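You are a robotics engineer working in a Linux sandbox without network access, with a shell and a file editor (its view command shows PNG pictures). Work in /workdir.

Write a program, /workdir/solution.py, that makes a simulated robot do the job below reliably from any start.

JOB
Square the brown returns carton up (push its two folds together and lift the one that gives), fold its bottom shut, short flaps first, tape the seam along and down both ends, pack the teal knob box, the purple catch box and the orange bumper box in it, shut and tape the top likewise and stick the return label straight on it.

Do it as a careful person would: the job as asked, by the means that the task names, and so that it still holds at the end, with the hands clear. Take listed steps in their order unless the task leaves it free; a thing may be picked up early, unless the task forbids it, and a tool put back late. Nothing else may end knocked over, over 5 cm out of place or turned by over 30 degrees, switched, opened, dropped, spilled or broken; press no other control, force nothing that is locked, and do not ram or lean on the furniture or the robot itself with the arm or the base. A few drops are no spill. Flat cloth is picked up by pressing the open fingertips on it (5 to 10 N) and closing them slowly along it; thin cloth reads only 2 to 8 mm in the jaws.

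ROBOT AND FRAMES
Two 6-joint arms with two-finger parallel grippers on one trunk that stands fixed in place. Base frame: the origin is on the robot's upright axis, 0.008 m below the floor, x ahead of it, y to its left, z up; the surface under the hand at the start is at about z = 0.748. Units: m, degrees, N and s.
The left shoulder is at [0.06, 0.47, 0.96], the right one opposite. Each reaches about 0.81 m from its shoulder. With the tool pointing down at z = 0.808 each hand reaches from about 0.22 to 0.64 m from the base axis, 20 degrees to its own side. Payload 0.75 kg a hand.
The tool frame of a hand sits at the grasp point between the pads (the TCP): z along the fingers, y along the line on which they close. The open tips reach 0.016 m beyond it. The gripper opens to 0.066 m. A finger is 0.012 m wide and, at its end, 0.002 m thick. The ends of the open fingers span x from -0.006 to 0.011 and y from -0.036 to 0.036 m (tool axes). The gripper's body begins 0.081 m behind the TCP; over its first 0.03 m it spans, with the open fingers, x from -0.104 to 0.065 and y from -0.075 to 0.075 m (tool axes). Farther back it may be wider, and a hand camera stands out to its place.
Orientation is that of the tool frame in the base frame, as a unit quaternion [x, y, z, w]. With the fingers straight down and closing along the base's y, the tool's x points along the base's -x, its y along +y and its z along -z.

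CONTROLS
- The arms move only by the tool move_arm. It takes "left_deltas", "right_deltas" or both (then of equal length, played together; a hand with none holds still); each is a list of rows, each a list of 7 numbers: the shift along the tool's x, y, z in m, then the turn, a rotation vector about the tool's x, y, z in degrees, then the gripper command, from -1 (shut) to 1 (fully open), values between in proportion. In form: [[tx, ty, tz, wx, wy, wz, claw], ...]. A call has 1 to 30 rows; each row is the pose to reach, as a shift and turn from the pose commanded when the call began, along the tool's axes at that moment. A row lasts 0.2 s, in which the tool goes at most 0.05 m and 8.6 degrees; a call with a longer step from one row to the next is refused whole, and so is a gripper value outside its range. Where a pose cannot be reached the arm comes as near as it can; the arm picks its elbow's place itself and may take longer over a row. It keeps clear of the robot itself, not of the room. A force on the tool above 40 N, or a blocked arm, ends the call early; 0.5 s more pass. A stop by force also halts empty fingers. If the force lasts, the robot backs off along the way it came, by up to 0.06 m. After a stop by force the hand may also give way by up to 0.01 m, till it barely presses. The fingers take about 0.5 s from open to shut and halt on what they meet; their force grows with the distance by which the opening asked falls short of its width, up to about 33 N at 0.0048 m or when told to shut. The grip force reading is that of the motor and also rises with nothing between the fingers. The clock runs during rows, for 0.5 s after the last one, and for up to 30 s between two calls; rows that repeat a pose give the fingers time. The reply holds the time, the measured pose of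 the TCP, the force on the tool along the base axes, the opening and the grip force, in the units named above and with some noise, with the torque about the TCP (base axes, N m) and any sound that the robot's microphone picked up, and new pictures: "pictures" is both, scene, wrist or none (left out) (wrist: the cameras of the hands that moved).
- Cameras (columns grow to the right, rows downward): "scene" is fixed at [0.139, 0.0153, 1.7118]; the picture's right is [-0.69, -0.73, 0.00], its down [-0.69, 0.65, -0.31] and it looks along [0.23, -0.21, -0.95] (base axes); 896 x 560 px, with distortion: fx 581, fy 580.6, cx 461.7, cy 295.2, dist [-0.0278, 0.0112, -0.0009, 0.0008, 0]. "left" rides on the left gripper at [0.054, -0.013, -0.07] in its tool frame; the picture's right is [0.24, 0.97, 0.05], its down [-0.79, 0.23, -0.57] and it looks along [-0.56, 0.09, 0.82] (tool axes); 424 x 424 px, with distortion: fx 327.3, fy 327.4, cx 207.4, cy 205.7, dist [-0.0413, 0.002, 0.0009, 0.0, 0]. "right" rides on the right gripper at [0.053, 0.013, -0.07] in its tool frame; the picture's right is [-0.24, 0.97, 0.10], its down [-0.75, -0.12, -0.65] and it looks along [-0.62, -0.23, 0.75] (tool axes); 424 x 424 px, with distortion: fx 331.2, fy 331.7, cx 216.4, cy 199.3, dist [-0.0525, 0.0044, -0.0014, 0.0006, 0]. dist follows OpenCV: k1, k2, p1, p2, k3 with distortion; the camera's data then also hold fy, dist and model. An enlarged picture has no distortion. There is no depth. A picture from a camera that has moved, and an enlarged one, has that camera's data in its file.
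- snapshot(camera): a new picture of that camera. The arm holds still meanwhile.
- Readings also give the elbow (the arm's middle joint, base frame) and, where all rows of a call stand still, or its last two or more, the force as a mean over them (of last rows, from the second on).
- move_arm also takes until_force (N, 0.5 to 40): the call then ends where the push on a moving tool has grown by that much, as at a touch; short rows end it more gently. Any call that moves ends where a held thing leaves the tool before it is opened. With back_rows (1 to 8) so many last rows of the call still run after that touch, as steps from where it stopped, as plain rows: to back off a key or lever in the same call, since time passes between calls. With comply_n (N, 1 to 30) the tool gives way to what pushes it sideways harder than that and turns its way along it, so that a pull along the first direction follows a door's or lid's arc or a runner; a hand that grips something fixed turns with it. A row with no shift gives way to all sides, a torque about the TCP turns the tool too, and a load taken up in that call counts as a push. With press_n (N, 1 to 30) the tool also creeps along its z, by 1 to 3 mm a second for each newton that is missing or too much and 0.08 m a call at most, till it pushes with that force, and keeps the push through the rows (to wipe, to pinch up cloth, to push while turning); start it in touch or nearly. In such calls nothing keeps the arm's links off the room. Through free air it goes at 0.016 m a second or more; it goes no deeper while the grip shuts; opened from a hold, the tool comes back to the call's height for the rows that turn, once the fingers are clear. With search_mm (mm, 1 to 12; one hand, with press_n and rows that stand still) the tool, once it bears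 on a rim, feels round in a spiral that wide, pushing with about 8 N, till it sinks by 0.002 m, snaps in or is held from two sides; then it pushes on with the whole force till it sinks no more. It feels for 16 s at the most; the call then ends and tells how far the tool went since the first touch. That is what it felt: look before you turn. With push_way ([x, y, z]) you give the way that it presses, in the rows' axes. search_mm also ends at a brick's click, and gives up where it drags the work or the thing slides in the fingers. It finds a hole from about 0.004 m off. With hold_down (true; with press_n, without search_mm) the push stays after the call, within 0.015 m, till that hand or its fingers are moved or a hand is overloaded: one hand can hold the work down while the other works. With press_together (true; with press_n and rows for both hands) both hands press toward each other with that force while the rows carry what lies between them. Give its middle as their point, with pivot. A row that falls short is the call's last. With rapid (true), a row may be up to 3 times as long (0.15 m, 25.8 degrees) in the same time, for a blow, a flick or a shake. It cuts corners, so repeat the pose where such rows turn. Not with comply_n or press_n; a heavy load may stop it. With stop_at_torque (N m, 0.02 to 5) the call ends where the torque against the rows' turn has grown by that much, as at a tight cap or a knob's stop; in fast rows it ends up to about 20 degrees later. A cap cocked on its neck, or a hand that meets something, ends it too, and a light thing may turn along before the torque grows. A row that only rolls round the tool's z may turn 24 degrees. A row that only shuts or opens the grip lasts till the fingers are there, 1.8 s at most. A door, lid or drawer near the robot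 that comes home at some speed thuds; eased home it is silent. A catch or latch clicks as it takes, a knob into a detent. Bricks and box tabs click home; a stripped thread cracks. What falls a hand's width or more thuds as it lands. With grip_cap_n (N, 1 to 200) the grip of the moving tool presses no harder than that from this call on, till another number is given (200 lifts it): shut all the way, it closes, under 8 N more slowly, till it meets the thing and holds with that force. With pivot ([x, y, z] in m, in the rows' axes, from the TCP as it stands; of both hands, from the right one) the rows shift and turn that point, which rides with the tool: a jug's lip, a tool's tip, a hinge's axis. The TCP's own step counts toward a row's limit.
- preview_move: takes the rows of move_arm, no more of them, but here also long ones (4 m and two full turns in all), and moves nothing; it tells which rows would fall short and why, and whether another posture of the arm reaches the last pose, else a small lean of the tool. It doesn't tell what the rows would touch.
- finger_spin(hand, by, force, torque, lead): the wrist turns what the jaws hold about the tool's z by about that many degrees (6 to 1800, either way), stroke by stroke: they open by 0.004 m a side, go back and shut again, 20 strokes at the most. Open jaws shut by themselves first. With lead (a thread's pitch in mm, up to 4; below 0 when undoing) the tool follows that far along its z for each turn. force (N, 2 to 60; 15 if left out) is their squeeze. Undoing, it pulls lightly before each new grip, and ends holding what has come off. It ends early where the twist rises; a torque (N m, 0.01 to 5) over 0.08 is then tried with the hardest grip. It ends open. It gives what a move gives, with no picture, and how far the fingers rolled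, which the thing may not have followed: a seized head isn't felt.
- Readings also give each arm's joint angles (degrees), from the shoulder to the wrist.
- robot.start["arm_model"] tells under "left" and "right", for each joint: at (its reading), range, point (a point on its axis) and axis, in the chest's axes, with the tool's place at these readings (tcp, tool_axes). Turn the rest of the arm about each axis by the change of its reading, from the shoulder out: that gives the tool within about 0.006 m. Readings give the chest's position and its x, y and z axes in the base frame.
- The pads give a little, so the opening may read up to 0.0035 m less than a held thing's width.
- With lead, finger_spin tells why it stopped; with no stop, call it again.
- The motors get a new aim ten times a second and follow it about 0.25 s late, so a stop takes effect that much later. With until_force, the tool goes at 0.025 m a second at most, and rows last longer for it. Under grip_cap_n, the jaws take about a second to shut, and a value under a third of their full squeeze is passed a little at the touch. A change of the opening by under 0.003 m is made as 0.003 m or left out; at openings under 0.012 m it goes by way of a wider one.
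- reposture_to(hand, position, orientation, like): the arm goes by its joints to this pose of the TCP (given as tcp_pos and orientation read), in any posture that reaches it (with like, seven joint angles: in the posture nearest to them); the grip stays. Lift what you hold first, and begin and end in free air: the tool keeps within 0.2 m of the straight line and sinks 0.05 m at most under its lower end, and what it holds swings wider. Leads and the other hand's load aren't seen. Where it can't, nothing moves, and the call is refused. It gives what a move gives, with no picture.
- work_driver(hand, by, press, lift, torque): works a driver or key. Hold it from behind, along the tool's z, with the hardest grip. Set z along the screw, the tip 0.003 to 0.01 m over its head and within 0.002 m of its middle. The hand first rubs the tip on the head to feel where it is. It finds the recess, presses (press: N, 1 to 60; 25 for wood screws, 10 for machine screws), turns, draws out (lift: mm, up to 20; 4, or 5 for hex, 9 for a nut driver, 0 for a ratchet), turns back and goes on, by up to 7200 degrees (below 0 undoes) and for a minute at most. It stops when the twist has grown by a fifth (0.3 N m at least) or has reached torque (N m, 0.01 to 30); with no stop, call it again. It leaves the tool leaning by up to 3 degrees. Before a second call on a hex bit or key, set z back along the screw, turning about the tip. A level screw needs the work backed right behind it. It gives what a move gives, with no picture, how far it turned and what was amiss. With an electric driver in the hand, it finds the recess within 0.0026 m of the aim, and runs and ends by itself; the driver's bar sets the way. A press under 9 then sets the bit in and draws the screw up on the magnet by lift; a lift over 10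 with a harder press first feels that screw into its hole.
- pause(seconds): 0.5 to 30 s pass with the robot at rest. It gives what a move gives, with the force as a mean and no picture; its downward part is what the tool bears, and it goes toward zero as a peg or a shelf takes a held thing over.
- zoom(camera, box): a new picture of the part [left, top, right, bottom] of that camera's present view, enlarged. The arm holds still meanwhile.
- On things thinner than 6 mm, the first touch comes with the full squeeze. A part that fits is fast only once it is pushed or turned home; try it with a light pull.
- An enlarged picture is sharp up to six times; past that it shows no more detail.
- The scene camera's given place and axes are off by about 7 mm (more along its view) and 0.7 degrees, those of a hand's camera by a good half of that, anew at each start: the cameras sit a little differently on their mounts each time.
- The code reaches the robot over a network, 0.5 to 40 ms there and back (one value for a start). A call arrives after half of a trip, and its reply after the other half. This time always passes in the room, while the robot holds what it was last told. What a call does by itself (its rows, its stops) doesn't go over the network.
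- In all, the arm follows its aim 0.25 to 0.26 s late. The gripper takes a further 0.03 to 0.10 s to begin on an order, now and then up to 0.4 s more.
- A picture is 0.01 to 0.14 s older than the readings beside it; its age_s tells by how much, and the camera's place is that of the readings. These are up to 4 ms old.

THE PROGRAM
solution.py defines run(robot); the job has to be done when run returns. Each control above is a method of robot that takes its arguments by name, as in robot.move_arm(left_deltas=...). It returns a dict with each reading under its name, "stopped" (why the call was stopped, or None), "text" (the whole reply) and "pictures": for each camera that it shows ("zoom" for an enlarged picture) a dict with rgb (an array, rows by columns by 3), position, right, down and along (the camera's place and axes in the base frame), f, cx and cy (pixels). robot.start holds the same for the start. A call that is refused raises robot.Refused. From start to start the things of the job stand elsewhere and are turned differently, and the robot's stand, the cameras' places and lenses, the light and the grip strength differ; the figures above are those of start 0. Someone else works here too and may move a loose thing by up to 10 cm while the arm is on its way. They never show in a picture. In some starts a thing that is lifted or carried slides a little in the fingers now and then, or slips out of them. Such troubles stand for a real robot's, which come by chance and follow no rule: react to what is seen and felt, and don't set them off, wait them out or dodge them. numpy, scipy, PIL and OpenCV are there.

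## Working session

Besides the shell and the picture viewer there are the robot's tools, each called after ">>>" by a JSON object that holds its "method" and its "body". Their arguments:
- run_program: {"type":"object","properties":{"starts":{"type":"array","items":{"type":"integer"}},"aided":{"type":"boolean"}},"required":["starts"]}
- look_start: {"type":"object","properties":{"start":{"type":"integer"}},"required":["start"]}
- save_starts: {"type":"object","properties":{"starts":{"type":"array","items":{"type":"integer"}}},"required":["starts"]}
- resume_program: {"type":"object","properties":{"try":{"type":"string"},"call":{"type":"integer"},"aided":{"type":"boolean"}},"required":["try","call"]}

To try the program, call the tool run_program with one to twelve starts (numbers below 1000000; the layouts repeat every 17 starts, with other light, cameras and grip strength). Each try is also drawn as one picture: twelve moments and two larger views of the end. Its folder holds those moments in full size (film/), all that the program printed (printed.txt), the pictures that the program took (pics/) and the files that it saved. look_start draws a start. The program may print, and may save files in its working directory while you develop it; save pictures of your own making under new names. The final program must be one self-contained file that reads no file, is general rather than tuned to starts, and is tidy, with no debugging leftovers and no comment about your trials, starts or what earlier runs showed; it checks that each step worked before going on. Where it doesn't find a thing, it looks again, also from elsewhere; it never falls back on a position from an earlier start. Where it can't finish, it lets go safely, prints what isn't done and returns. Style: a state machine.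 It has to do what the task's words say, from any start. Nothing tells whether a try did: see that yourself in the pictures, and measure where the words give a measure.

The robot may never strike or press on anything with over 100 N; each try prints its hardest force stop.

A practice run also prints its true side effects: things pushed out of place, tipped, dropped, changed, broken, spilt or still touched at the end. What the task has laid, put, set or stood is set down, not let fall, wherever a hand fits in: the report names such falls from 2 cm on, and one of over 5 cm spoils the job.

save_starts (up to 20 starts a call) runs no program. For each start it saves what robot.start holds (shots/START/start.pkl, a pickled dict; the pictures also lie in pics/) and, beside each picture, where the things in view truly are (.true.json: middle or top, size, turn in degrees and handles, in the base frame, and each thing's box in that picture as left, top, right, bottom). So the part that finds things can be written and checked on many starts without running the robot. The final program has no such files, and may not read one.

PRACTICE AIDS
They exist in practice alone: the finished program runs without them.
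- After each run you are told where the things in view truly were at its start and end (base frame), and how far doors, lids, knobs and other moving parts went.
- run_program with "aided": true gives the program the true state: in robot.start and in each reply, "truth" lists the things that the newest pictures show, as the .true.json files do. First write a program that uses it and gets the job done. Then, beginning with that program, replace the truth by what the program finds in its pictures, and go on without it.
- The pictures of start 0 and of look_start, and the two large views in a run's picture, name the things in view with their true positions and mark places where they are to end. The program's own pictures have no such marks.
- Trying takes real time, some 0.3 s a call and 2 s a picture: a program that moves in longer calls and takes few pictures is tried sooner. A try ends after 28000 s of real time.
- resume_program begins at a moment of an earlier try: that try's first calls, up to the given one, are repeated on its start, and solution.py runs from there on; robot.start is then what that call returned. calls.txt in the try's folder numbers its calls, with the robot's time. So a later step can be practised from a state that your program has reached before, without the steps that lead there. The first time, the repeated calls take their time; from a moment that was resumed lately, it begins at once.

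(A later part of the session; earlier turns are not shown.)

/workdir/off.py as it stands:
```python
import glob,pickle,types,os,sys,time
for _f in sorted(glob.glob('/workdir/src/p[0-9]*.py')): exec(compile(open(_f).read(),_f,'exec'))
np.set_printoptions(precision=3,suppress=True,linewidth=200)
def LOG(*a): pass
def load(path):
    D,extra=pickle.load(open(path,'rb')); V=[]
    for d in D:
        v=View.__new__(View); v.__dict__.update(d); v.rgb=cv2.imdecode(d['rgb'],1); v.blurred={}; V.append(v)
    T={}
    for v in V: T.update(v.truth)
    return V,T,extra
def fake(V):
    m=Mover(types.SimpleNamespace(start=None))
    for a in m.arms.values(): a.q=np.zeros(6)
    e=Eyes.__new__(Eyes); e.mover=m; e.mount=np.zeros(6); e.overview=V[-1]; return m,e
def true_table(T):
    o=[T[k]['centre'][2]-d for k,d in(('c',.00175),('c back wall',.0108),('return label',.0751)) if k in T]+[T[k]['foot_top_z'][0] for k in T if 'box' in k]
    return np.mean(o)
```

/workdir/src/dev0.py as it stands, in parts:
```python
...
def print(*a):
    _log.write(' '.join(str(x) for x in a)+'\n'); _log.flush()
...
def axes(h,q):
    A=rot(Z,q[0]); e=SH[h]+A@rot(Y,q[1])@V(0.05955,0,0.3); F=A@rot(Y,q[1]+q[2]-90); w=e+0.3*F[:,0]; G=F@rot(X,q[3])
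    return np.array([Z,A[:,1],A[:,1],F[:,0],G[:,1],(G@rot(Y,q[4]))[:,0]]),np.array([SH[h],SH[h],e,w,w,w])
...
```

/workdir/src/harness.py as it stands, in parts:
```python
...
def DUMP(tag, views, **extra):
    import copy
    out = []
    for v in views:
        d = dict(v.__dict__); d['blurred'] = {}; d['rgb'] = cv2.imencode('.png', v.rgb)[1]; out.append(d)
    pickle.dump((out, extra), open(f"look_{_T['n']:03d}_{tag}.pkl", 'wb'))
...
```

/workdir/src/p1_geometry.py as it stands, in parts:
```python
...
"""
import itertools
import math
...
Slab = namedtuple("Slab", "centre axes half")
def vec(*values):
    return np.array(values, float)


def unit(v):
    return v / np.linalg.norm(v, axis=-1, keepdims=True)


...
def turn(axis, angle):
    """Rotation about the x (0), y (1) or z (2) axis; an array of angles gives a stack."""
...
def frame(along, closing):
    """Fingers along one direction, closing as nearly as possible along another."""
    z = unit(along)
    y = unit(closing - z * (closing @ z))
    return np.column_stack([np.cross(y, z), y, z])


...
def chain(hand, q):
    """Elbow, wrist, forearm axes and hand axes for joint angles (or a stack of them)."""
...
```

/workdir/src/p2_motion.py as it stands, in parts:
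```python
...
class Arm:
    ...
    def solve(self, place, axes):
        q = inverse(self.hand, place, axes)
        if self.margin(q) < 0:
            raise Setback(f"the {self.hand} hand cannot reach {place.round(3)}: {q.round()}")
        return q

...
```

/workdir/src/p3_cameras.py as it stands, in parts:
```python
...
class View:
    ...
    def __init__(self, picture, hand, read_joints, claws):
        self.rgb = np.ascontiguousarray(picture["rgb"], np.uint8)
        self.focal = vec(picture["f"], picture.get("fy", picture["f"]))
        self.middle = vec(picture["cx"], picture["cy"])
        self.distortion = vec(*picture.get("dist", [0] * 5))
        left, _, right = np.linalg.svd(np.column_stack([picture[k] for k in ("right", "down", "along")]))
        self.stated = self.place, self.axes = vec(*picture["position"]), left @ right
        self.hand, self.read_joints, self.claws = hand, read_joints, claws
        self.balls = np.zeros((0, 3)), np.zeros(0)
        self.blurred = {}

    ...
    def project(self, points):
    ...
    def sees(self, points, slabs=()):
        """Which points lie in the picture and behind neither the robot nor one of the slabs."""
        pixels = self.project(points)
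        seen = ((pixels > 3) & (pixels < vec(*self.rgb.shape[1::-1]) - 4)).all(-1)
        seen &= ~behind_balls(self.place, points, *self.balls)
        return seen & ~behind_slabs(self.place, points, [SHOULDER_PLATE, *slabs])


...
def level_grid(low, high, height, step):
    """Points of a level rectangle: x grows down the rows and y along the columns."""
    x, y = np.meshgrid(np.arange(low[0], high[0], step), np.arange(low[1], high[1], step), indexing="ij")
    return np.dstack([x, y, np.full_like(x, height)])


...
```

View /workdir/v/a.jpg

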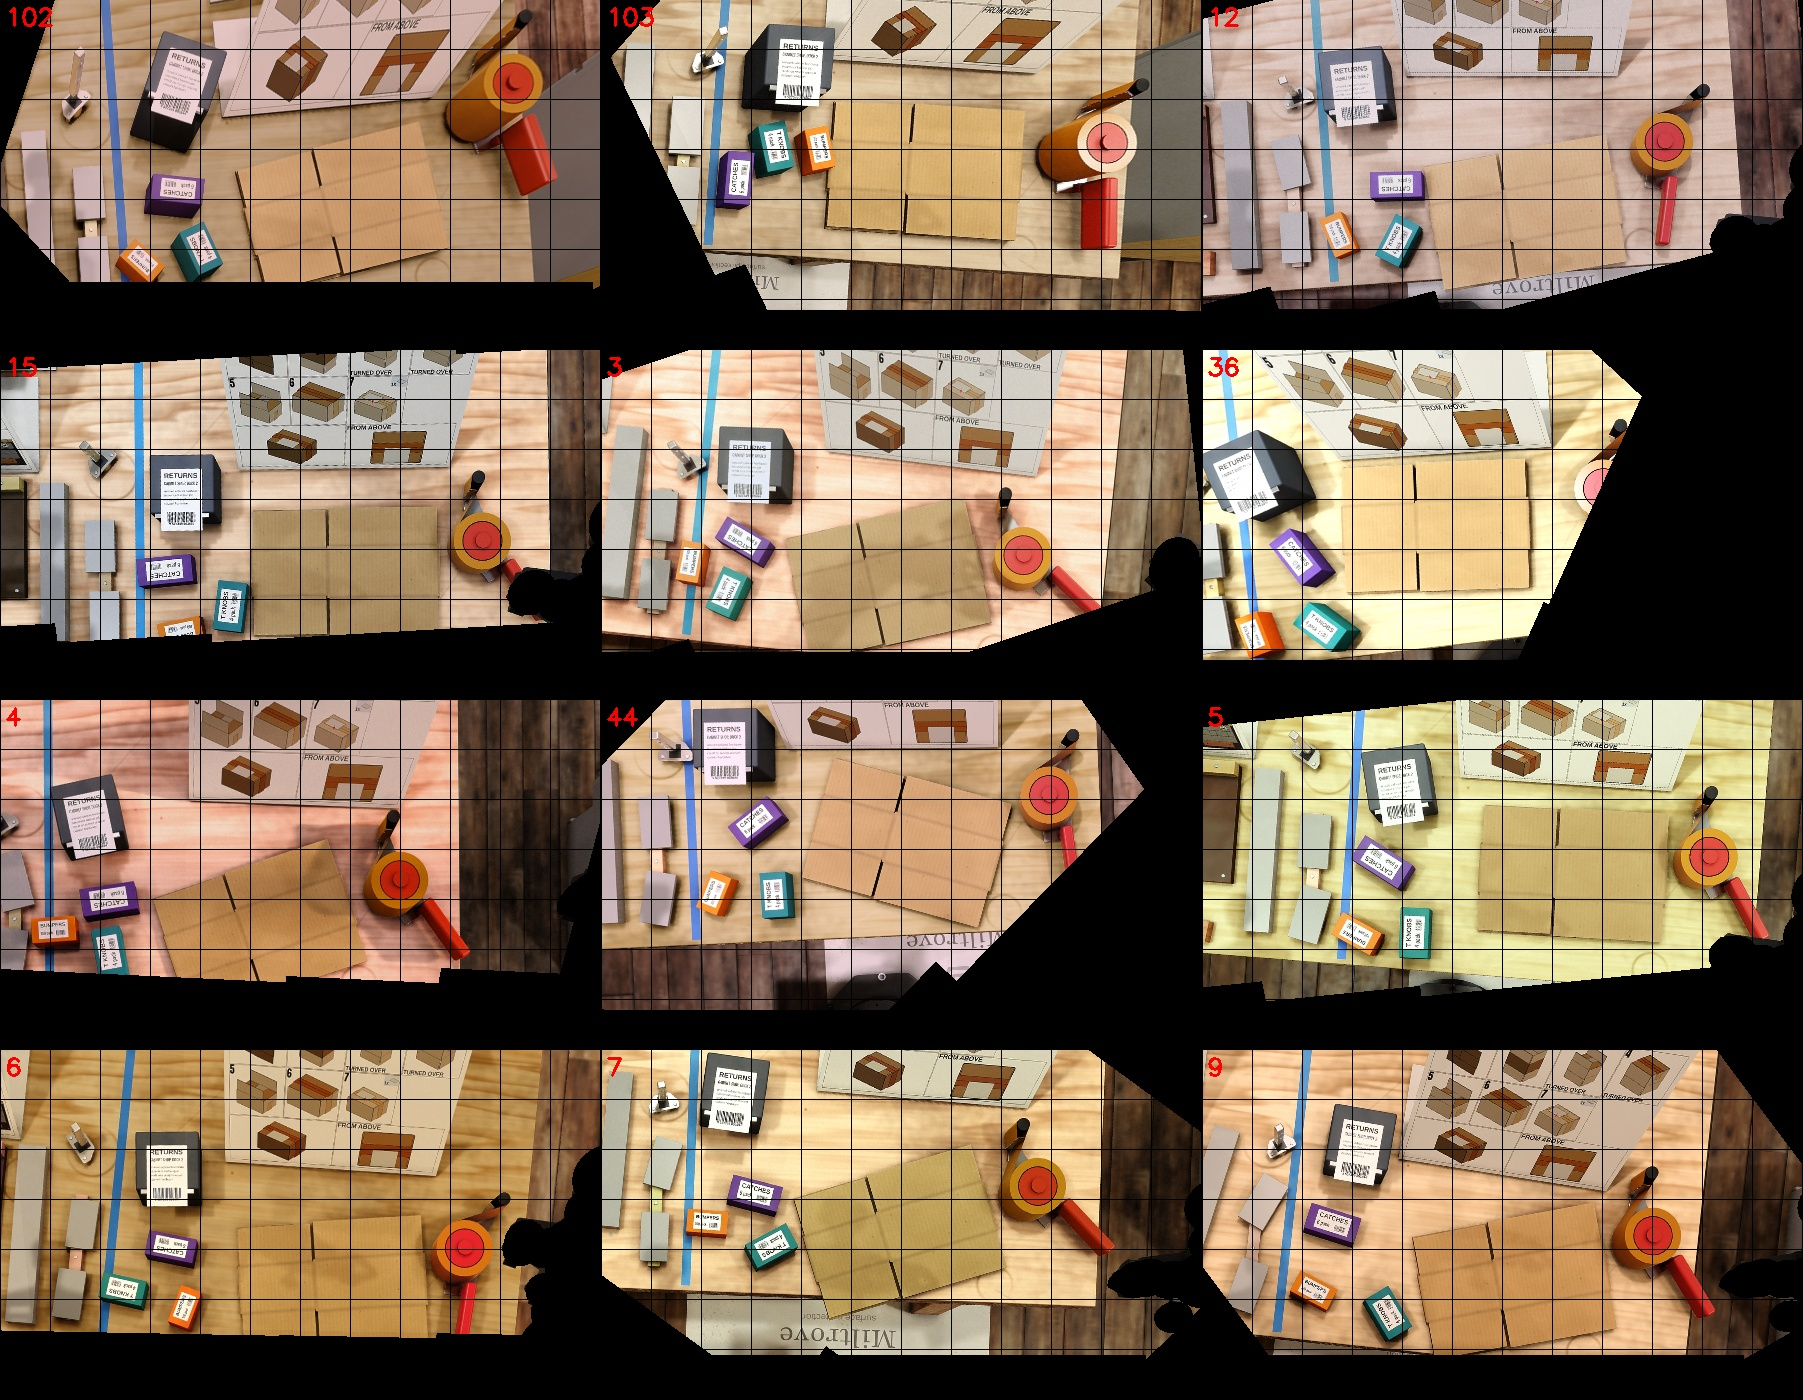

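```bash
cd /workdir; export OMP_NUM_THREADS=1 OPENBLAS_NUM_THREADS=1
cat > src/p4_fitting.py <<'E'
# ---------------------------------------------------------------- fitting outlines to pictures

# Points along a thing's edges, the edges' directions there, and the slabs that may hide them.
Outline = namedtuple("Outline", "points tangents slabs")


def slab_edges(slab, counts):
    """Points on a slab's edges: `counts` of them on each edge along its three axes."""
    points, tangents = [], []
    for axis, count in enumerate(counts):
        local = [np.roll((t, a, b), axis) for t in (np.arange(count) * 2 + 1) / max(count, 1) - 1
                 for a in (-1, 1) for b in (-1, 1)]
        points += local
        tangents += [np.eye(3)[axis]] * len(local)
    return np.array(points), np.array(tangents)
E
cat > src/p4_fitting.py <<'E'
# ---------------------------------------------------------------- fitting outlines to pictures

# Points along a thing's edges, the edges' directions there, and the slabs that may hide them.
Outline = namedtuple("Outline", "points tangents slabs")


@functools.cache
def cube_edges(counts):
    rows = [(np.roll(((2 * i + 1) / count - 1, a, b), axis), np.roll(X, axis))
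            for axis, count in enumerate(counts) for i in range(count) for a in (-1, 1) for b in (-1, 1)]
    return tuple(map(np.array, zip(*rows)))


def slab_outline(slab, counts):
    """A slab's edges, with `counts` points on each one that runs along its three axes."""
    points, tangents = cube_edges(counts)
    return Outline(slab.centre + points * slab.half @ slab.axes.T, tangents @ slab.axes.T, [slab])


def line_outline(start, end, count):
    points = start + np.outer((np.arange(count) + 0.5) / count, end - start)
    return Outline(points, np.tile(unit(end - start), (count, 1)), [])


def ring_outline(centre, radius, count):
    spokes = turn(2, np.arange(count) * 360 / count)
    return Outline(centre + radius * spokes[..., 0], spokes[..., 1], [])


def placed(slab, origin, axes):
    return Slab(origin + axes @ slab.centre, axes @ slab.axes, slab.half)


def assemble(parts, origin, axes):
    """Joins outlines that are given in a thing's own frame and sets them in the base frame."""
    points, tangents, slabs = zip(*parts)
    return Outline(origin + np.vstack(points) @ axes.T, np.vstack(tangents) @ axes.T,
                   [placed(slab, origin, axes) for slab in itertools.chain(*slabs)])


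def edge_field(view, blur):
    """For each pixel, how clearly an edge runs through it, as a vector at twice its angle."""
    blur = round(blur)
    if blur and blur not in view.fields:
        view.fields[blur] = cv2.GaussianBlur(edge_field(view, 0), None, blur)
    elif blur not in view.fields:
        tone = cv2.GaussianBlur(np.log(view.rgb.astype(np.float32) + 25), None, 0.8)
        tone = tone @ np.float32([(0.33, 1.1, -0.8), (0.34, 0, 1.6), (0.33, -1.1, -0.8)])
        tone[..., 1:] = cv2.GaussianBlur(tone[..., 1:], None, 0.8)
        dx, dy = (cv2.Sobel(tone, -1, *order, scale=1 / 8) for order in ((1, 0), (0, 1)))
        xx, yy, xy = (cv2.GaussianBlur(v.sum(2), None, 0.5) for v in (dx * dx, dy * dy, dx * dy))
        around = cv2.dilate(xx + yy, np.ones((5, 5))) + 4 * np.quantile(xx + yy, 0.4) + 2e-4
        view.fields[0] = np.dstack([yy - xx, -2 * xy]) / around[..., None].astype(np.float32)
    return view.fields[blur]


def trace(view, outline, others):
    """The part of an outline that a view shows: which points, their pixels and their directions there."""
    seen = view.sees(outline.points, [*outline.slabs, *others])
    pixels = view.project(outline.points[seen])
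    return seen, pixels, unit(view.project(outline.points[seen] + 0.001 * outline.tangents[seen]) - pixels + 1e-9)


def agreement(field, pixels, ways):
    """How well the edges at pixels (tries by points) run along the points' directions."""
    values = cv2.remap(field, pixels.astype(np.float32), None, cv2.INTER_LINEAR)
    return values[..., 0] * (ways[:, 0] ** 2 - ways[:, 1] ** 2) + values[..., 1] * 2 * ways[:, 0] * ways[:, 1]


def pixels_per_metre(view, outline):
    return view.focal[0] / np.linalg.norm(outline.points.mean(0) - view.place)


class Fitter:
    """Fits a model, which turns parameters (x, y, yaw and more) into an outline, to some views."""

    def __init__(self, model, views, others=()):
        self.model, self.views, self.others = model, views, others

    def traces(self, outline):
        traces = [(view, *trace(view, outline, self.others)) for view in self.views]
        return [t for t in traces if t[1].sum() > 3]

    def support(self, params):
        """The mean agreement of the visible edge points, lowered where few are visible."""
        outline = self.model(params)
        scores = [agreement(edge_field(view, 0), pixels[None], ways)[0]
                  for view, _, pixels, ways in self.traces(outline)]
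        return sum(map(np.sum, scores)) / (sum(map(len, scores)) + 0.05 * len(outline.points))

    def search(self, variants, shifts=np.zeros((1, 3)), blur=0.003, count=1):
        """The best few among variants of the parameters, each tried at all the level shifts."""
        scores = np.zeros((len(variants), len(shifts)))
        for score, params in zip(scores, variants):
            outline = self.model(params)
            for view, seen, _, ways in self.traces(outline):
                scale = pixels_per_metre(view, outline)
                thin = slice(None, None, 1 + len(ways) * len(shifts) // 100000)
                pixels = view.project(outline.points[seen][thin] + shifts[:, None])
                score += agreement(edge_field(view, blur * scale), pixels, ways[thin]).mean(1) * len(ways) * scale ** 0.5
        best = []
        for flat in np.argsort(-scores, axis=None)[:3000]:
            variant, shift = divmod(flat, len(shifts))
            params = np.r_[variants[variant][:2] + shifts[shift, :2], variants[variant][2:]]
            if all(np.linalg.norm((params - other)[:3] / (0.015, 0.015, 10)) > 1 for other in best):
                best.append(params)
                if len(best) == count:
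                    break
        return best

    def refine(self, params, leeway, reaches=(0.004, 0.003, 0.002, 0.0015, 0.001, 0.001)):
        """Draws the outline onto the nearest edges; `leeway` is how far each parameter may be off."""
        free = np.diag(leeway)[leeway > 0]
        moved = np.zeros(len(free))
        for reach in reaches:
            outline = self.model(params + moved @ free)
            nudged = np.array([self.model(params + moved @ free + 0.01 * step).points for step in free])
            stiffness, pull = np.eye(len(free)), -moved
            for view, seen, pixels, ways in self.traces(outline):
                normals = ways[:, ::-1] * (-1, 1)
                width = max(reach * pixels_per_metre(view, outline), 1.2)
                offsets = np.linspace(-2.5, 2.5, 31)[:, None]
                profile = agreement(edge_field(view, 0), pixels + width * offsets[..., None] * normals, ways)
                weights = np.maximum(profile, 0) ** 3 * np.exp(-offsets ** 2 / 2)
                total = weights.sum(0) + 1e-6
                clarity = weights.max(0) / (weights.max(0) + 0.05) / 3
                rates = ((view.project(nudged[:, seen]) - pixels) * normals).sum(2) / (0.01 * width)
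                stiffness += rates * clarity @ rates.T
                pull = pull + rates * clarity @ (1.4 * (weights * offsets).sum(0) / total)
            moved += np.linalg.solve(stiffness, pull)
        return params + moved @ free

    def locate(self, guess, leeway, radius, turns, step=0.008):
        """Searches round a guess, at the given changes of yaw; returns the best fit and its support."""
        span = math.ceil(radius / step) * step
        shifts = level_grid((-span, -span), (span + 1e-6,) * 2, 0, step).reshape(-1, 3)
        variants = [guess + by * np.eye(len(guess))[2] for by in turns]
        fits = [self.refine(start, leeway) for start in self.search(variants, shifts, 0.45 * step, 3)]
        return max(((fit, self.support(fit)) for fit in fits), key=lambda pair: pair[1])


E
cat > src/p5_things.py <<'E'
# ---------------------------------------------------------------- the things of the job

BOARD = 0.0035
HALF_LENGTH, HALF_WIDTH, HALF_HEIGHT = 0.11, 0.075, 0.0507  # of the carton, between its creases
FLAP = 0.075
FOLD_HEIGHT = 0.0087  # of the flat carton's upper crease

LABEL_HALF = vec(0.057, 0.038, 0)
FEEDER = Slab(vec(0.026, 0, -0.0377), np.eye(3), vec(0.059, 0.06, 0.0373))  # from the label's middle

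BOXES = {"teal knob box": vec(0.09, 0.052, 0.036), "purple catch box": vec(0.1, 0.05, 0.034),
         "orange bumper box": vec(0.08, 0.045, 0.03)}

# The tape gun's frame: x runs to its nose and z along its roller.
GUN_HALF_THICKNESS = 0.029
GUN_HANDLE = Slab(vec(-0.093, -0.017, 0), np.eye(3), vec(0.06, 0.011, 0.025))
GUN_ROLL, GUN_ROLLER = vec(0.036, 0.009, 0), vec(0.141, -0.051, 0)
ROLL_RADIUS, ROLLER_RADIUS = 0.054, 0.012


def flat_outline(params):
    """The flat carton; params: middle of its lower long wall (x, y), yaw, table height."""
    x, y, yaw, table = params
    left, slit, right = -HALF_LENGTH, 2 * HALF_WIDTH - HALF_LENGTH, 2 * HALF_WIDTH + HALF_LENGTH
    low, high, edge = 2 * BOARD, FOLD_HEIGHT + BOARD, HALF_HEIGHT + FLAP
    lines = [((left, -HALF_HEIGHT, low), (left, HALF_HEIGHT, low), 10), ((right, -edge, high), (right, edge, high), 22)]
    for side in (-1, 1):
        lines += [((slit, side * edge, high), (right, side * edge, high), 18),
                  ((left, side * edge, BOARD), (slit, side * edge, BOARD), 10),
                  ((left, side * HALF_HEIGHT, BOARD), (left, side * edge, BOARD), 6),
                  ((slit, side * HALF_HEIGHT, high), (slit, side * edge, high), 10),
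                  ((slit - BOARD, side * HALF_HEIGHT, high), (slit - BOARD, side * edge, high), 10)]
    return assemble([line_outline(vec(*a), vec(*b), n) for a, b, n in lines], vec(x, y, table), turn(2, yaw))


def box_slab(params):
    """A small box; params: x, y, yaw, height of its underside, length, width, height."""
    return Slab(vec(*params[:2], params[3] + params[6] / 2), turn(2, params[2]), params[4:] / 2)


def box_outline(params):
    return slab_outline(box_slab(params), (8, 5, 3))


def label_outline(params):
    """The label; params: x, y, yaw of its long side, height."""
    corners = [LABEL_HALF * (a, b, 0) for a, b in ((1, 1), (-1, 1), (-1, -1), (1, -1))]
    return assemble([line_outline(corners[i - 1], corners[i], 14) for i in range(4)],
                    params[[0, 1, 3]], turn(2, params[2]))


def feeder_outline(params):
    """The feeder with the label on it; params as for the label."""
    return assemble([label_outline(np.zeros(4)), slab_outline(FEEDER, (8, 8, 5))],
                    params[[0, 1, 3]], turn(2, params[2]))


@functools.cache
def gun_parts():
    parts = [slab_outline(GUN_HANDLE, (16, 3, 4))]
    for side in (-Z, Z):
        parts += [ring_outline(GUN_ROLL + 0.024 * side, ROLL_RADIUS, 36), ring_outline(GUN_ROLL + 0.0255 * side, 0.038, 28),
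                  ring_outline(GUN_ROLLER + 0.026 * side, ROLLER_RADIUS, 16)]
    solid = [Slab(centre, turn(2, angle), vec(0.96 * radius, 0.255 * radius, half))
             for centre, radius, half in ((GUN_ROLL, ROLL_RADIUS, 0.024), (GUN_ROLLER, ROLLER_RADIUS, 0.026))
             for angle in range(0, 180, 30)]
    return parts + [Outline(np.zeros((0, 3)), np.zeros((0, 3)), solid)]


def gun_outline(params):
    """The tape gun on its side; params: x, y, yaw, table height."""
    return assemble(gun_parts(), params[[0, 1, 3]] + GUN_HALF_THICKNESS * Z, turn(2, params[2]))


E
sed -i 's/^import itertools/import functools\nimport itertools/' src/p1_geometry.py; sed -i 's/self.blurred = {}/self.fields = {}/' src/p3_cameras.py; sed -i "s/'blurred'/'fields'/" src/harness.py; sed -i 's/v.blurred/v.fields/' off.py
cat >> off.py <<'E'
def draw(v,outs,size=450,pad=20,others=()):
    P=np.vstack([trace(v,o,others)[1] for o in outs]+[np.zeros((0,2))])
    if len(P)<3: return np.zeros((size,size,3),np.uint8)
    c=(P.min(0)+P.max(0))/2; k=size/(np.ptp(P,axis=0).max()+2*pad); M=np.array([[k,0,size/2-k*c[0]],[0,k,size/2-k*c[1]]]); im=cv2.warpAffine(v.rgb[...,::-1],M,(size,size),flags=cv2.INTER_CUBIC)
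    for p in P: cv2.circle(im,tuple(np.round((M@[*p,1])*4).astype(int)),5,(255,60,0),-1,cv2.LINE_AA,2)
    return im
def sheet(ims,cols,name='/workdir/v/a.jpg'):
    ims=ims+[ims[0]*0]*(-len(ims)%cols); cv2.imwrite(name,np.vstack([np.hstack(ims[i:i+cols]) for i in range(0,len(ims),cols)]))
def best_views(V,o,n): return sorted(V,key=lambda v:-v.sees(o.points).mean()**2*pixels_per_metre(v,o))[:n]
E
cat > /tmp/t5.py <<'E'
exec(open('off.py').read())
ims=[]
for n in (102,6):
    V,T,ex=load(f'cache/s{n}.pkl'); zt=true_table(T)
    for k,model,dy,dz in(('red tape gun',gun_outline,0,0),('c',flat_outline,0,0),('return label',feeder_outline,90,.075)):
        p=vec(*T[k]['centre'][:2],T[k]['yaw']+dy,zt+dz); F=Fitter(model,V); t=time.time(); q=F.refine(p,vec(.01,.01,5,.003)); print(k,((q-p)*vec(1000,1000,1,1000)).round(1),F.support(q),time.time()-t)
        ims+=[draw(v,[model(q)]) for v in best_views(V,model(q),2)]
sheet(ims,4)
E
python3 /tmp/t5.py
```

```text
red tape gun [-0.8 -1.2 -1.1 -1. ] 0.43217907886335327 0.31389784812927246
c [ 0.6 -1.8 -0.2 -0.8] 0.43120343808325945 0.171875
return label [ 0.1 -1.4 -0.2  0.8] 0.46001739793415053 0.06178569793701172
red tape gun [ 0.4  4.3 -0.1  0.1] 0.43199285835393453 0.22516345977783203
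c [-1.5  2.1  0.6 -0.6] 0.39404572703800955 0.1989154815673828
return label [-4.   4.9  0.5  0.2] 0.4338281749904674 0.0753636360168457
```

View /workdir/v/a.jpg

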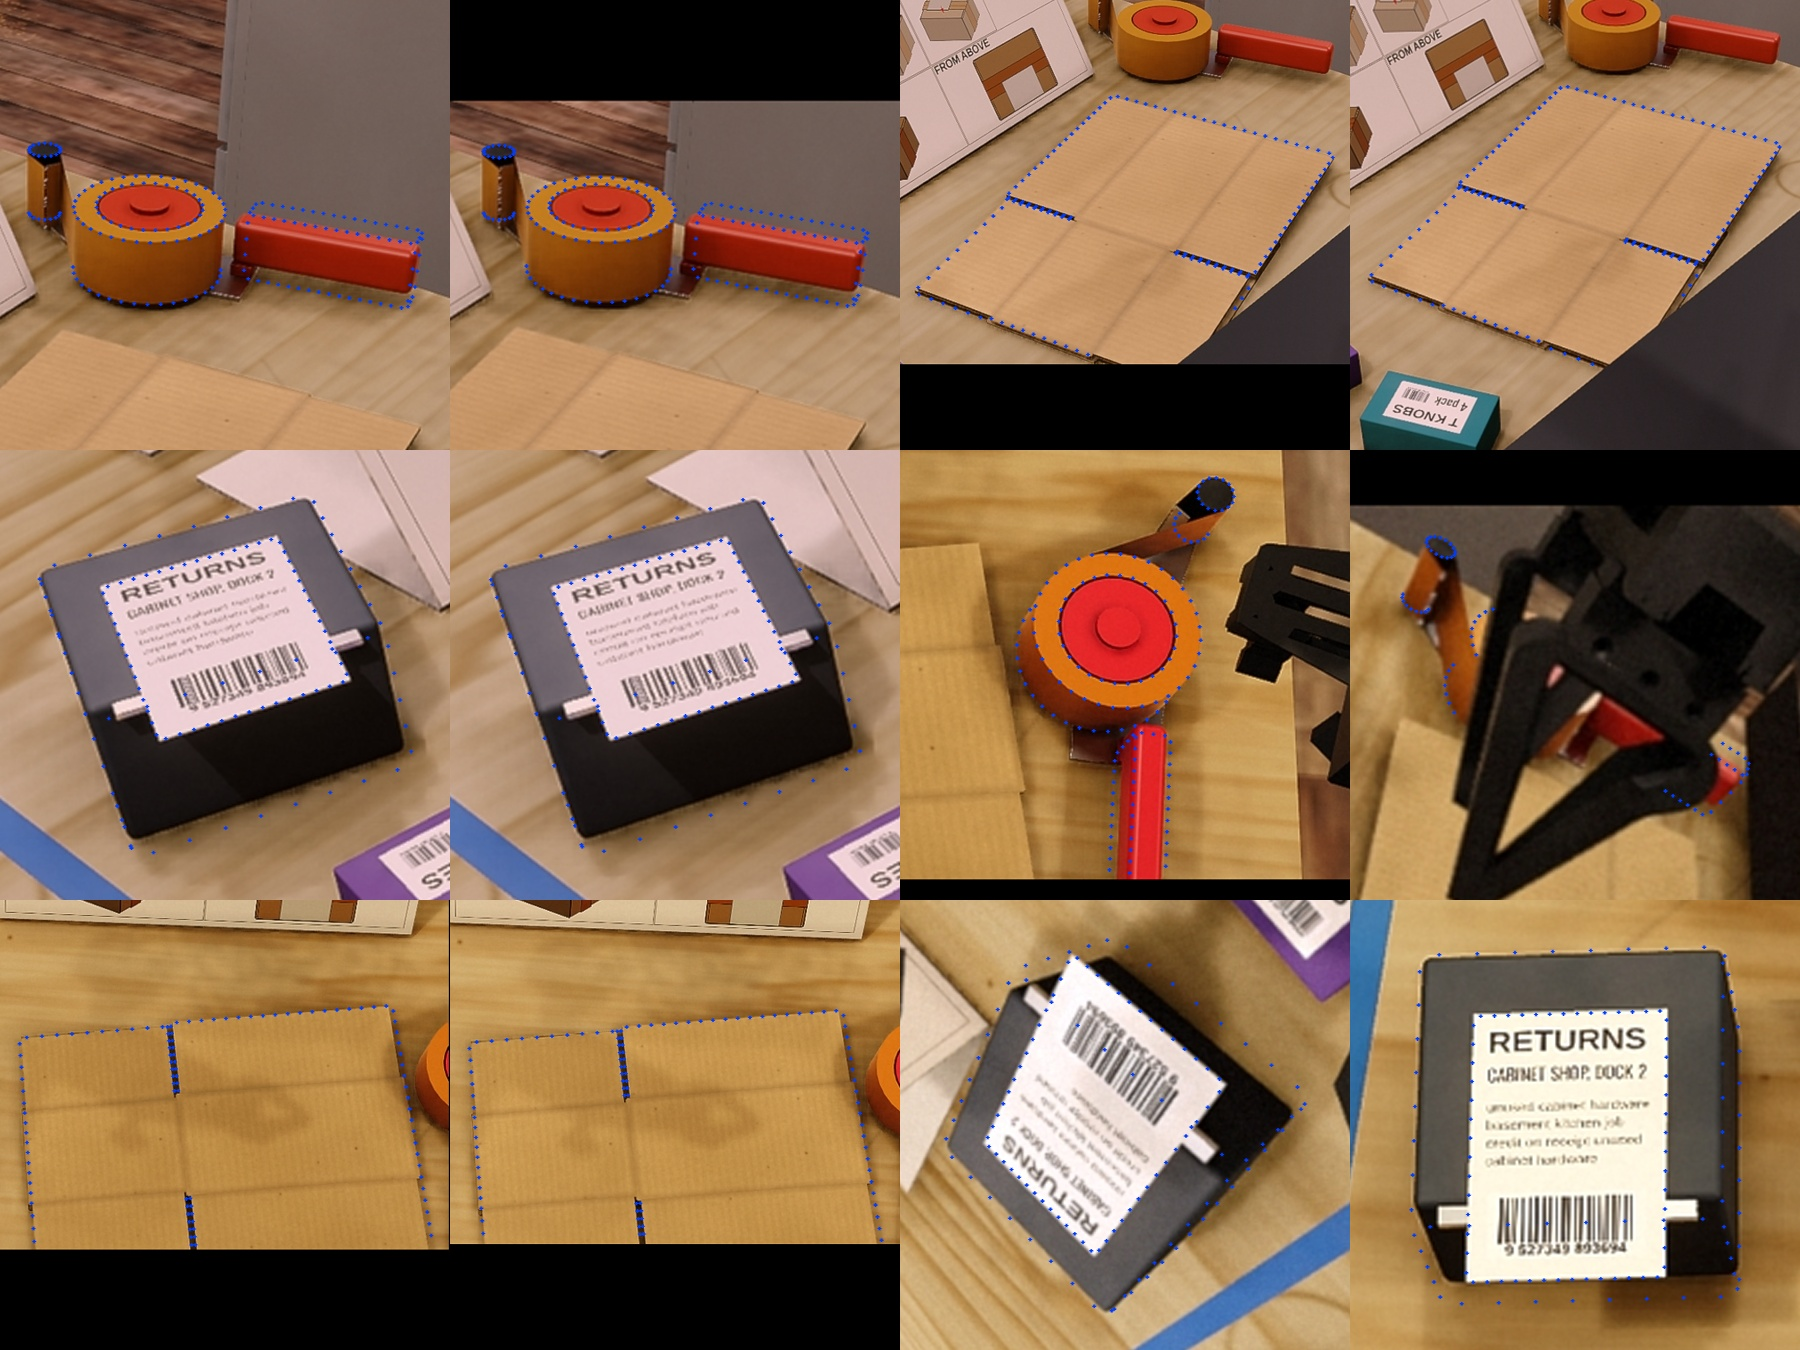

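```bash
cd /workdir; ls; ls src exp cache | head -100; wc -l src/*.py; cat src/p1_geometry.py
```

```text
cache
dry.py
exp
last.sh
mk.sh
mont.py
off.py
pics
runs
shots
solution.py
src
start0
v
cache:
s10.pkl
s102.pkl
s103.pkl
s12.pkl
s15.pkl
s3.pkl
s36.pkl
s4.pkl
s44.pkl
s5.pkl
s6.pkl
s7.pkl
s9.pkl

exp:
ba.py
c1.py
e1.py
e10.py
e11.py
e12.py
e13.py
e14.py
e15.py
e16.py
e17.py
e18.py
e19.py
e2.py
e20.py
e21.py
e22.py
e23.py
e24.py
e25.py
e26.py
e27.py
e28.py
e3.py
e4.py
e5.py
e6.py
e7.py
e8.py
e9.py
fric.py

src:
dev0.py
harness.py
log.txt
p1_geometry.py
p2_motion.py
p3_cameras.py
p4_fitting.py
p5_things.py
  156 src/dev0.py
   34 src/harness.py
  190 src/p1_geometry.py
  234 src/p2_motion.py
  192 src/p3_cameras.py
  141 src/p4_fitting.py
   74 src/p5_things.py
 1021 total
"""Erects, tapes, packs and labels the returns carton with two arms.

Lengths are in metres, angles in degrees and forces in newtons, all in the base frame.
A hand's pose is (place of its fingertips, rotation matrix); a waypoint adds the claw command.
"""
import functools
import itertools
import math
from collections import namedtuple

import cv2
import numpy as np
from scipy.optimize import least_squares
from scipy.sparse import coo_matrix
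from scipy.sparse.csgraph import connected_components, dijkstra
from scipy.spatial.transform import Rotation


class Setback(Exception):
    """A step did not have the effect that it should have."""


# ---------------------------------------------------------------- geometry

X, Y, Z = np.eye(3)
Slab = namedtuple("Slab", "centre axes half")


def vec(*values):
    return np.array(values, float)


def unit(v):
    return v / np.linalg.norm(v, axis=-1, keepdims=True)


def sin(angle):
    return np.sin(np.radians(angle))


def cos(angle):
    return np.cos(np.radians(angle))


def wrap(angle, period=360):
    return (angle + period / 2) % period - period / 2


def heading(azimuth):
    return vec(cos(azimuth), sin(azimuth), 0)


def azimuth_of(v):
    return math.degrees(math.atan2(v[1], v[0]))


def turn(axis, angle):
    """Rotation about the x (0), y (1) or z (2) axis; an array of angles gives a stack."""
    i, j = (axis + 1) % 3, (axis + 2) % 3
    matrix = np.zeros(np.shape(angle) + (3, 3))
    matrix[..., axis, axis] = 1
    matrix[..., i, i] = matrix[..., j, j] = cos(angle)
    matrix[..., j, i] = sin(angle)
    matrix[..., i, j] = -matrix[..., j, i]
    return matrix


def to_vector(matrix):
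    return Rotation.from_matrix(matrix).as_rotvec(degrees=True)


def to_matrix(vector):
    return Rotation.from_rotvec(vector, degrees=True).as_matrix()


def angle_between(first, second):
    return math.degrees(math.acos(np.clip((np.sum(first * second) - 1) / 2, -1, 1)))


def aim(azimuth, pitch, roll=0):
    """Fingers toward an azimuth, `pitch` below level; without roll they close horizontally."""
    return turn(2, azimuth) @ turn(1, 90 + pitch) @ turn(2, roll)


def frame(along, closing):
    """Fingers along one direction, closing as nearly as possible along another."""
    z = unit(along)
    y = unit(closing - z * (closing @ z))
    return np.column_stack([np.cross(y, z), y, z])


def distance_to(slab, points):
    """Signed distance from points to a slab."""
    beyond = np.abs((points - slab.centre) @ slab.axes) - slab.half
    return np.linalg.norm(np.maximum(beyond, 0), axis=-1) + np.minimum(beyond.max(-1), 0)


# ---------------------------------------------------------------- arm model

LEFT, RIGHT = HANDS = ("left", "right")
SHOULDER = {LEFT: vec(0.06, 0.47, 0.96), RIGHT: vec(0.06, -0.47, 0.96)}
MIRROR = {LEFT: vec(-1, 1, 1, -1, 1, -1), RIGHT: np.ones(6)}
UPPER_ARM = vec(0.05955, 0, 0.3)
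FOREARM = 0.3
HAND_LENGTH = 0.2157
TIPS_PAST_TCP = 0.016
JOINT_LOW = vec(-170, -100, 42, -173, 14, -173)
JOINT_HIGH = vec(170, 68, 172, 173, 123, 173)
JOINT_STIFFNESS = vec(43, 265, 227, 78, 37, 10.4)  # N m per radian
SHOULDER_PLATE = Slab(vec(-0.12, 0, 0.73), np.eye(3), vec(0.3, 0.62, 0.105))

# Balls (x, y, z, radius) that cover the hand, in its axes and from its fingertips.
FINGER_BALLS = np.array([(0.002, 0.002, -0.007, 0.007), (0, 0.007, -0.024, 0.012),
                         (0, 0.012, -0.046, 0.018), (0, 0.012, -0.072, 0.026)])
BODY_BALLS = np.array([(0, y, -0.106, 0.026) for y in (-0.053, -0.02, 0.02, 0.053)]
                      + [(0, 0, z, 0.038) for z in (-0.145, -0.18, -0.216)]
                      + [(0.05, 0, -0.098, 0.022), (-0.05, 0, -0.145, 0.028),
                         (-0.098, 0, -0.138, 0.035)])
NO_BALLS = np.zeros((0, 4))


def chain(hand, q):
    """Elbow, wrist, forearm axes and hand axes for joint angles (or a stack of them)."""
    base = turn(2, q[..., 0])
    elbow = SHOULDER[hand] + base @ turn(1, q[..., 1]) @ UPPER_ARM
    forearm = base @ turn(1, q[..., 1] + q[..., 2] - 90)
    axes = forearm @ turn(0, q[..., 3]) @ turn(1, q[..., 4]) @ turn(0, q[..., 5]) @ turn(1, 90)
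    return elbow, elbow + FOREARM * forearm[..., 0], forearm, axes


def forward(hand, q):
    _, wrist, _, axes = chain(hand, q)
    return wrist + HAND_LENGTH * axes[..., 2], axes


def inverse(hand, place, axes):
    """Joint angles for a pose; out of reach, those of the stretched arm."""
    wrist = place - HAND_LENGTH * axes[:, 2] - SHOULDER[hand]
    upper, span = np.linalg.norm(UPPER_ARM), np.linalg.norm(wrist)
    kink = math.degrees(math.atan2(UPPER_ARM[0], UPPER_ARM[2]))

    def corner(a, b, opposite):
        return math.degrees(math.acos(np.clip((a * a + b * b - opposite ** 2) / (2 * a * b), -1, 1)))

    waist = azimuth_of(wrist)
    shoulder = math.degrees(math.acos(wrist[2] / span)) - corner(upper, span, FOREARM) - kink
    elbow = 180 - corner(upper, FOREARM, span) + kink
    rest = (turn(2, waist) @ turn(1, shoulder + elbow - 90)).T @ axes @ turn(1, -90)
    wrist_angles = np.degrees([math.atan2(rest[1, 0], -rest[2, 0]),
                               math.acos(np.clip(rest[0, 0], -1, 1)),
                               math.atan2(rest[0, 1], rest[0, 2])])
    return vec(waist, shoulder, elbow, *wrist_angles)


def deflection(hand, q, point, force):
    """How far the soft joints must be aimed beyond q to exert a force at a point."""
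    elbow, wrist, forearm, axes = chain(hand, q)
    directions = np.array([Z, forearm[:, 1], forearm[:, 1], forearm[:, 0],
                           forearm @ turn(0, q[3]) @ Y, axes[:, 2]])
    origins = np.array([SHOULDER[hand], SHOULDER[hand], elbow, wrist, wrist, wrist])
    return np.degrees(np.cross(directions, point - origins) @ force / JOINT_STIFFNESS)


def friction_lead(q, sense):
    """How far the joints must be aimed beyond q against their sag and friction."""
    forearm = turn(1, q[1] + q[2] - 90) @ turn(0, q[3])
    fingers = forearm @ turn(1, q[4]) @ X
    hand = 0.15 * np.cross(Z, fingers)
    elbow = 0.6 * forearm[0, 0] + 0.15 * fingers[0]
    load = vec(0, sin(q[1] + 11.2) + elbow, elbow, hand @ forearm[:, 0], hand @ forearm[:, 1], 0)
    friction = vec(0.13, 0.15, 0.25, 0.27, 0.3, 0.19) + vec(0, 0.61, 0.42, 0, 0, 0) * abs(load)
    return sense * friction - vec(0, 0.94, 0.66, 3.3, 2.3, 0) * load


def hand_balls(claw):
    finger = FINGER_BALLS + vec(0, 0.0165 * (claw + 1), 0, 0)
    return np.vstack([finger, finger * vec(1, -1, 1, 1), BODY_BALLS])


def arm_balls(hand, q, claw, cargo=NO_BALLS):
    """Centres and radii of balls that cover an arm and what it holds."""
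    elbow, wrist, _, axes = chain(hand, q)
    elbow, wrist = elbow[..., None, :], wrist[..., None, :]
    local = np.vstack([hand_balls(claw), cargo])
    share = np.linspace(0, 0.85, 6)[:, None]
    centres = [wrist + (local[:, :3] + HAND_LENGTH * Z) @ np.swapaxes(axes, -1, -2),
               elbow + share * (wrist - elbow), elbow + share * (SHOULDER[hand] - elbow)]
    return np.concatenate(centres, -2), np.r_[local[:, 3], [0.042] * 6, [0.06] * 6]
```

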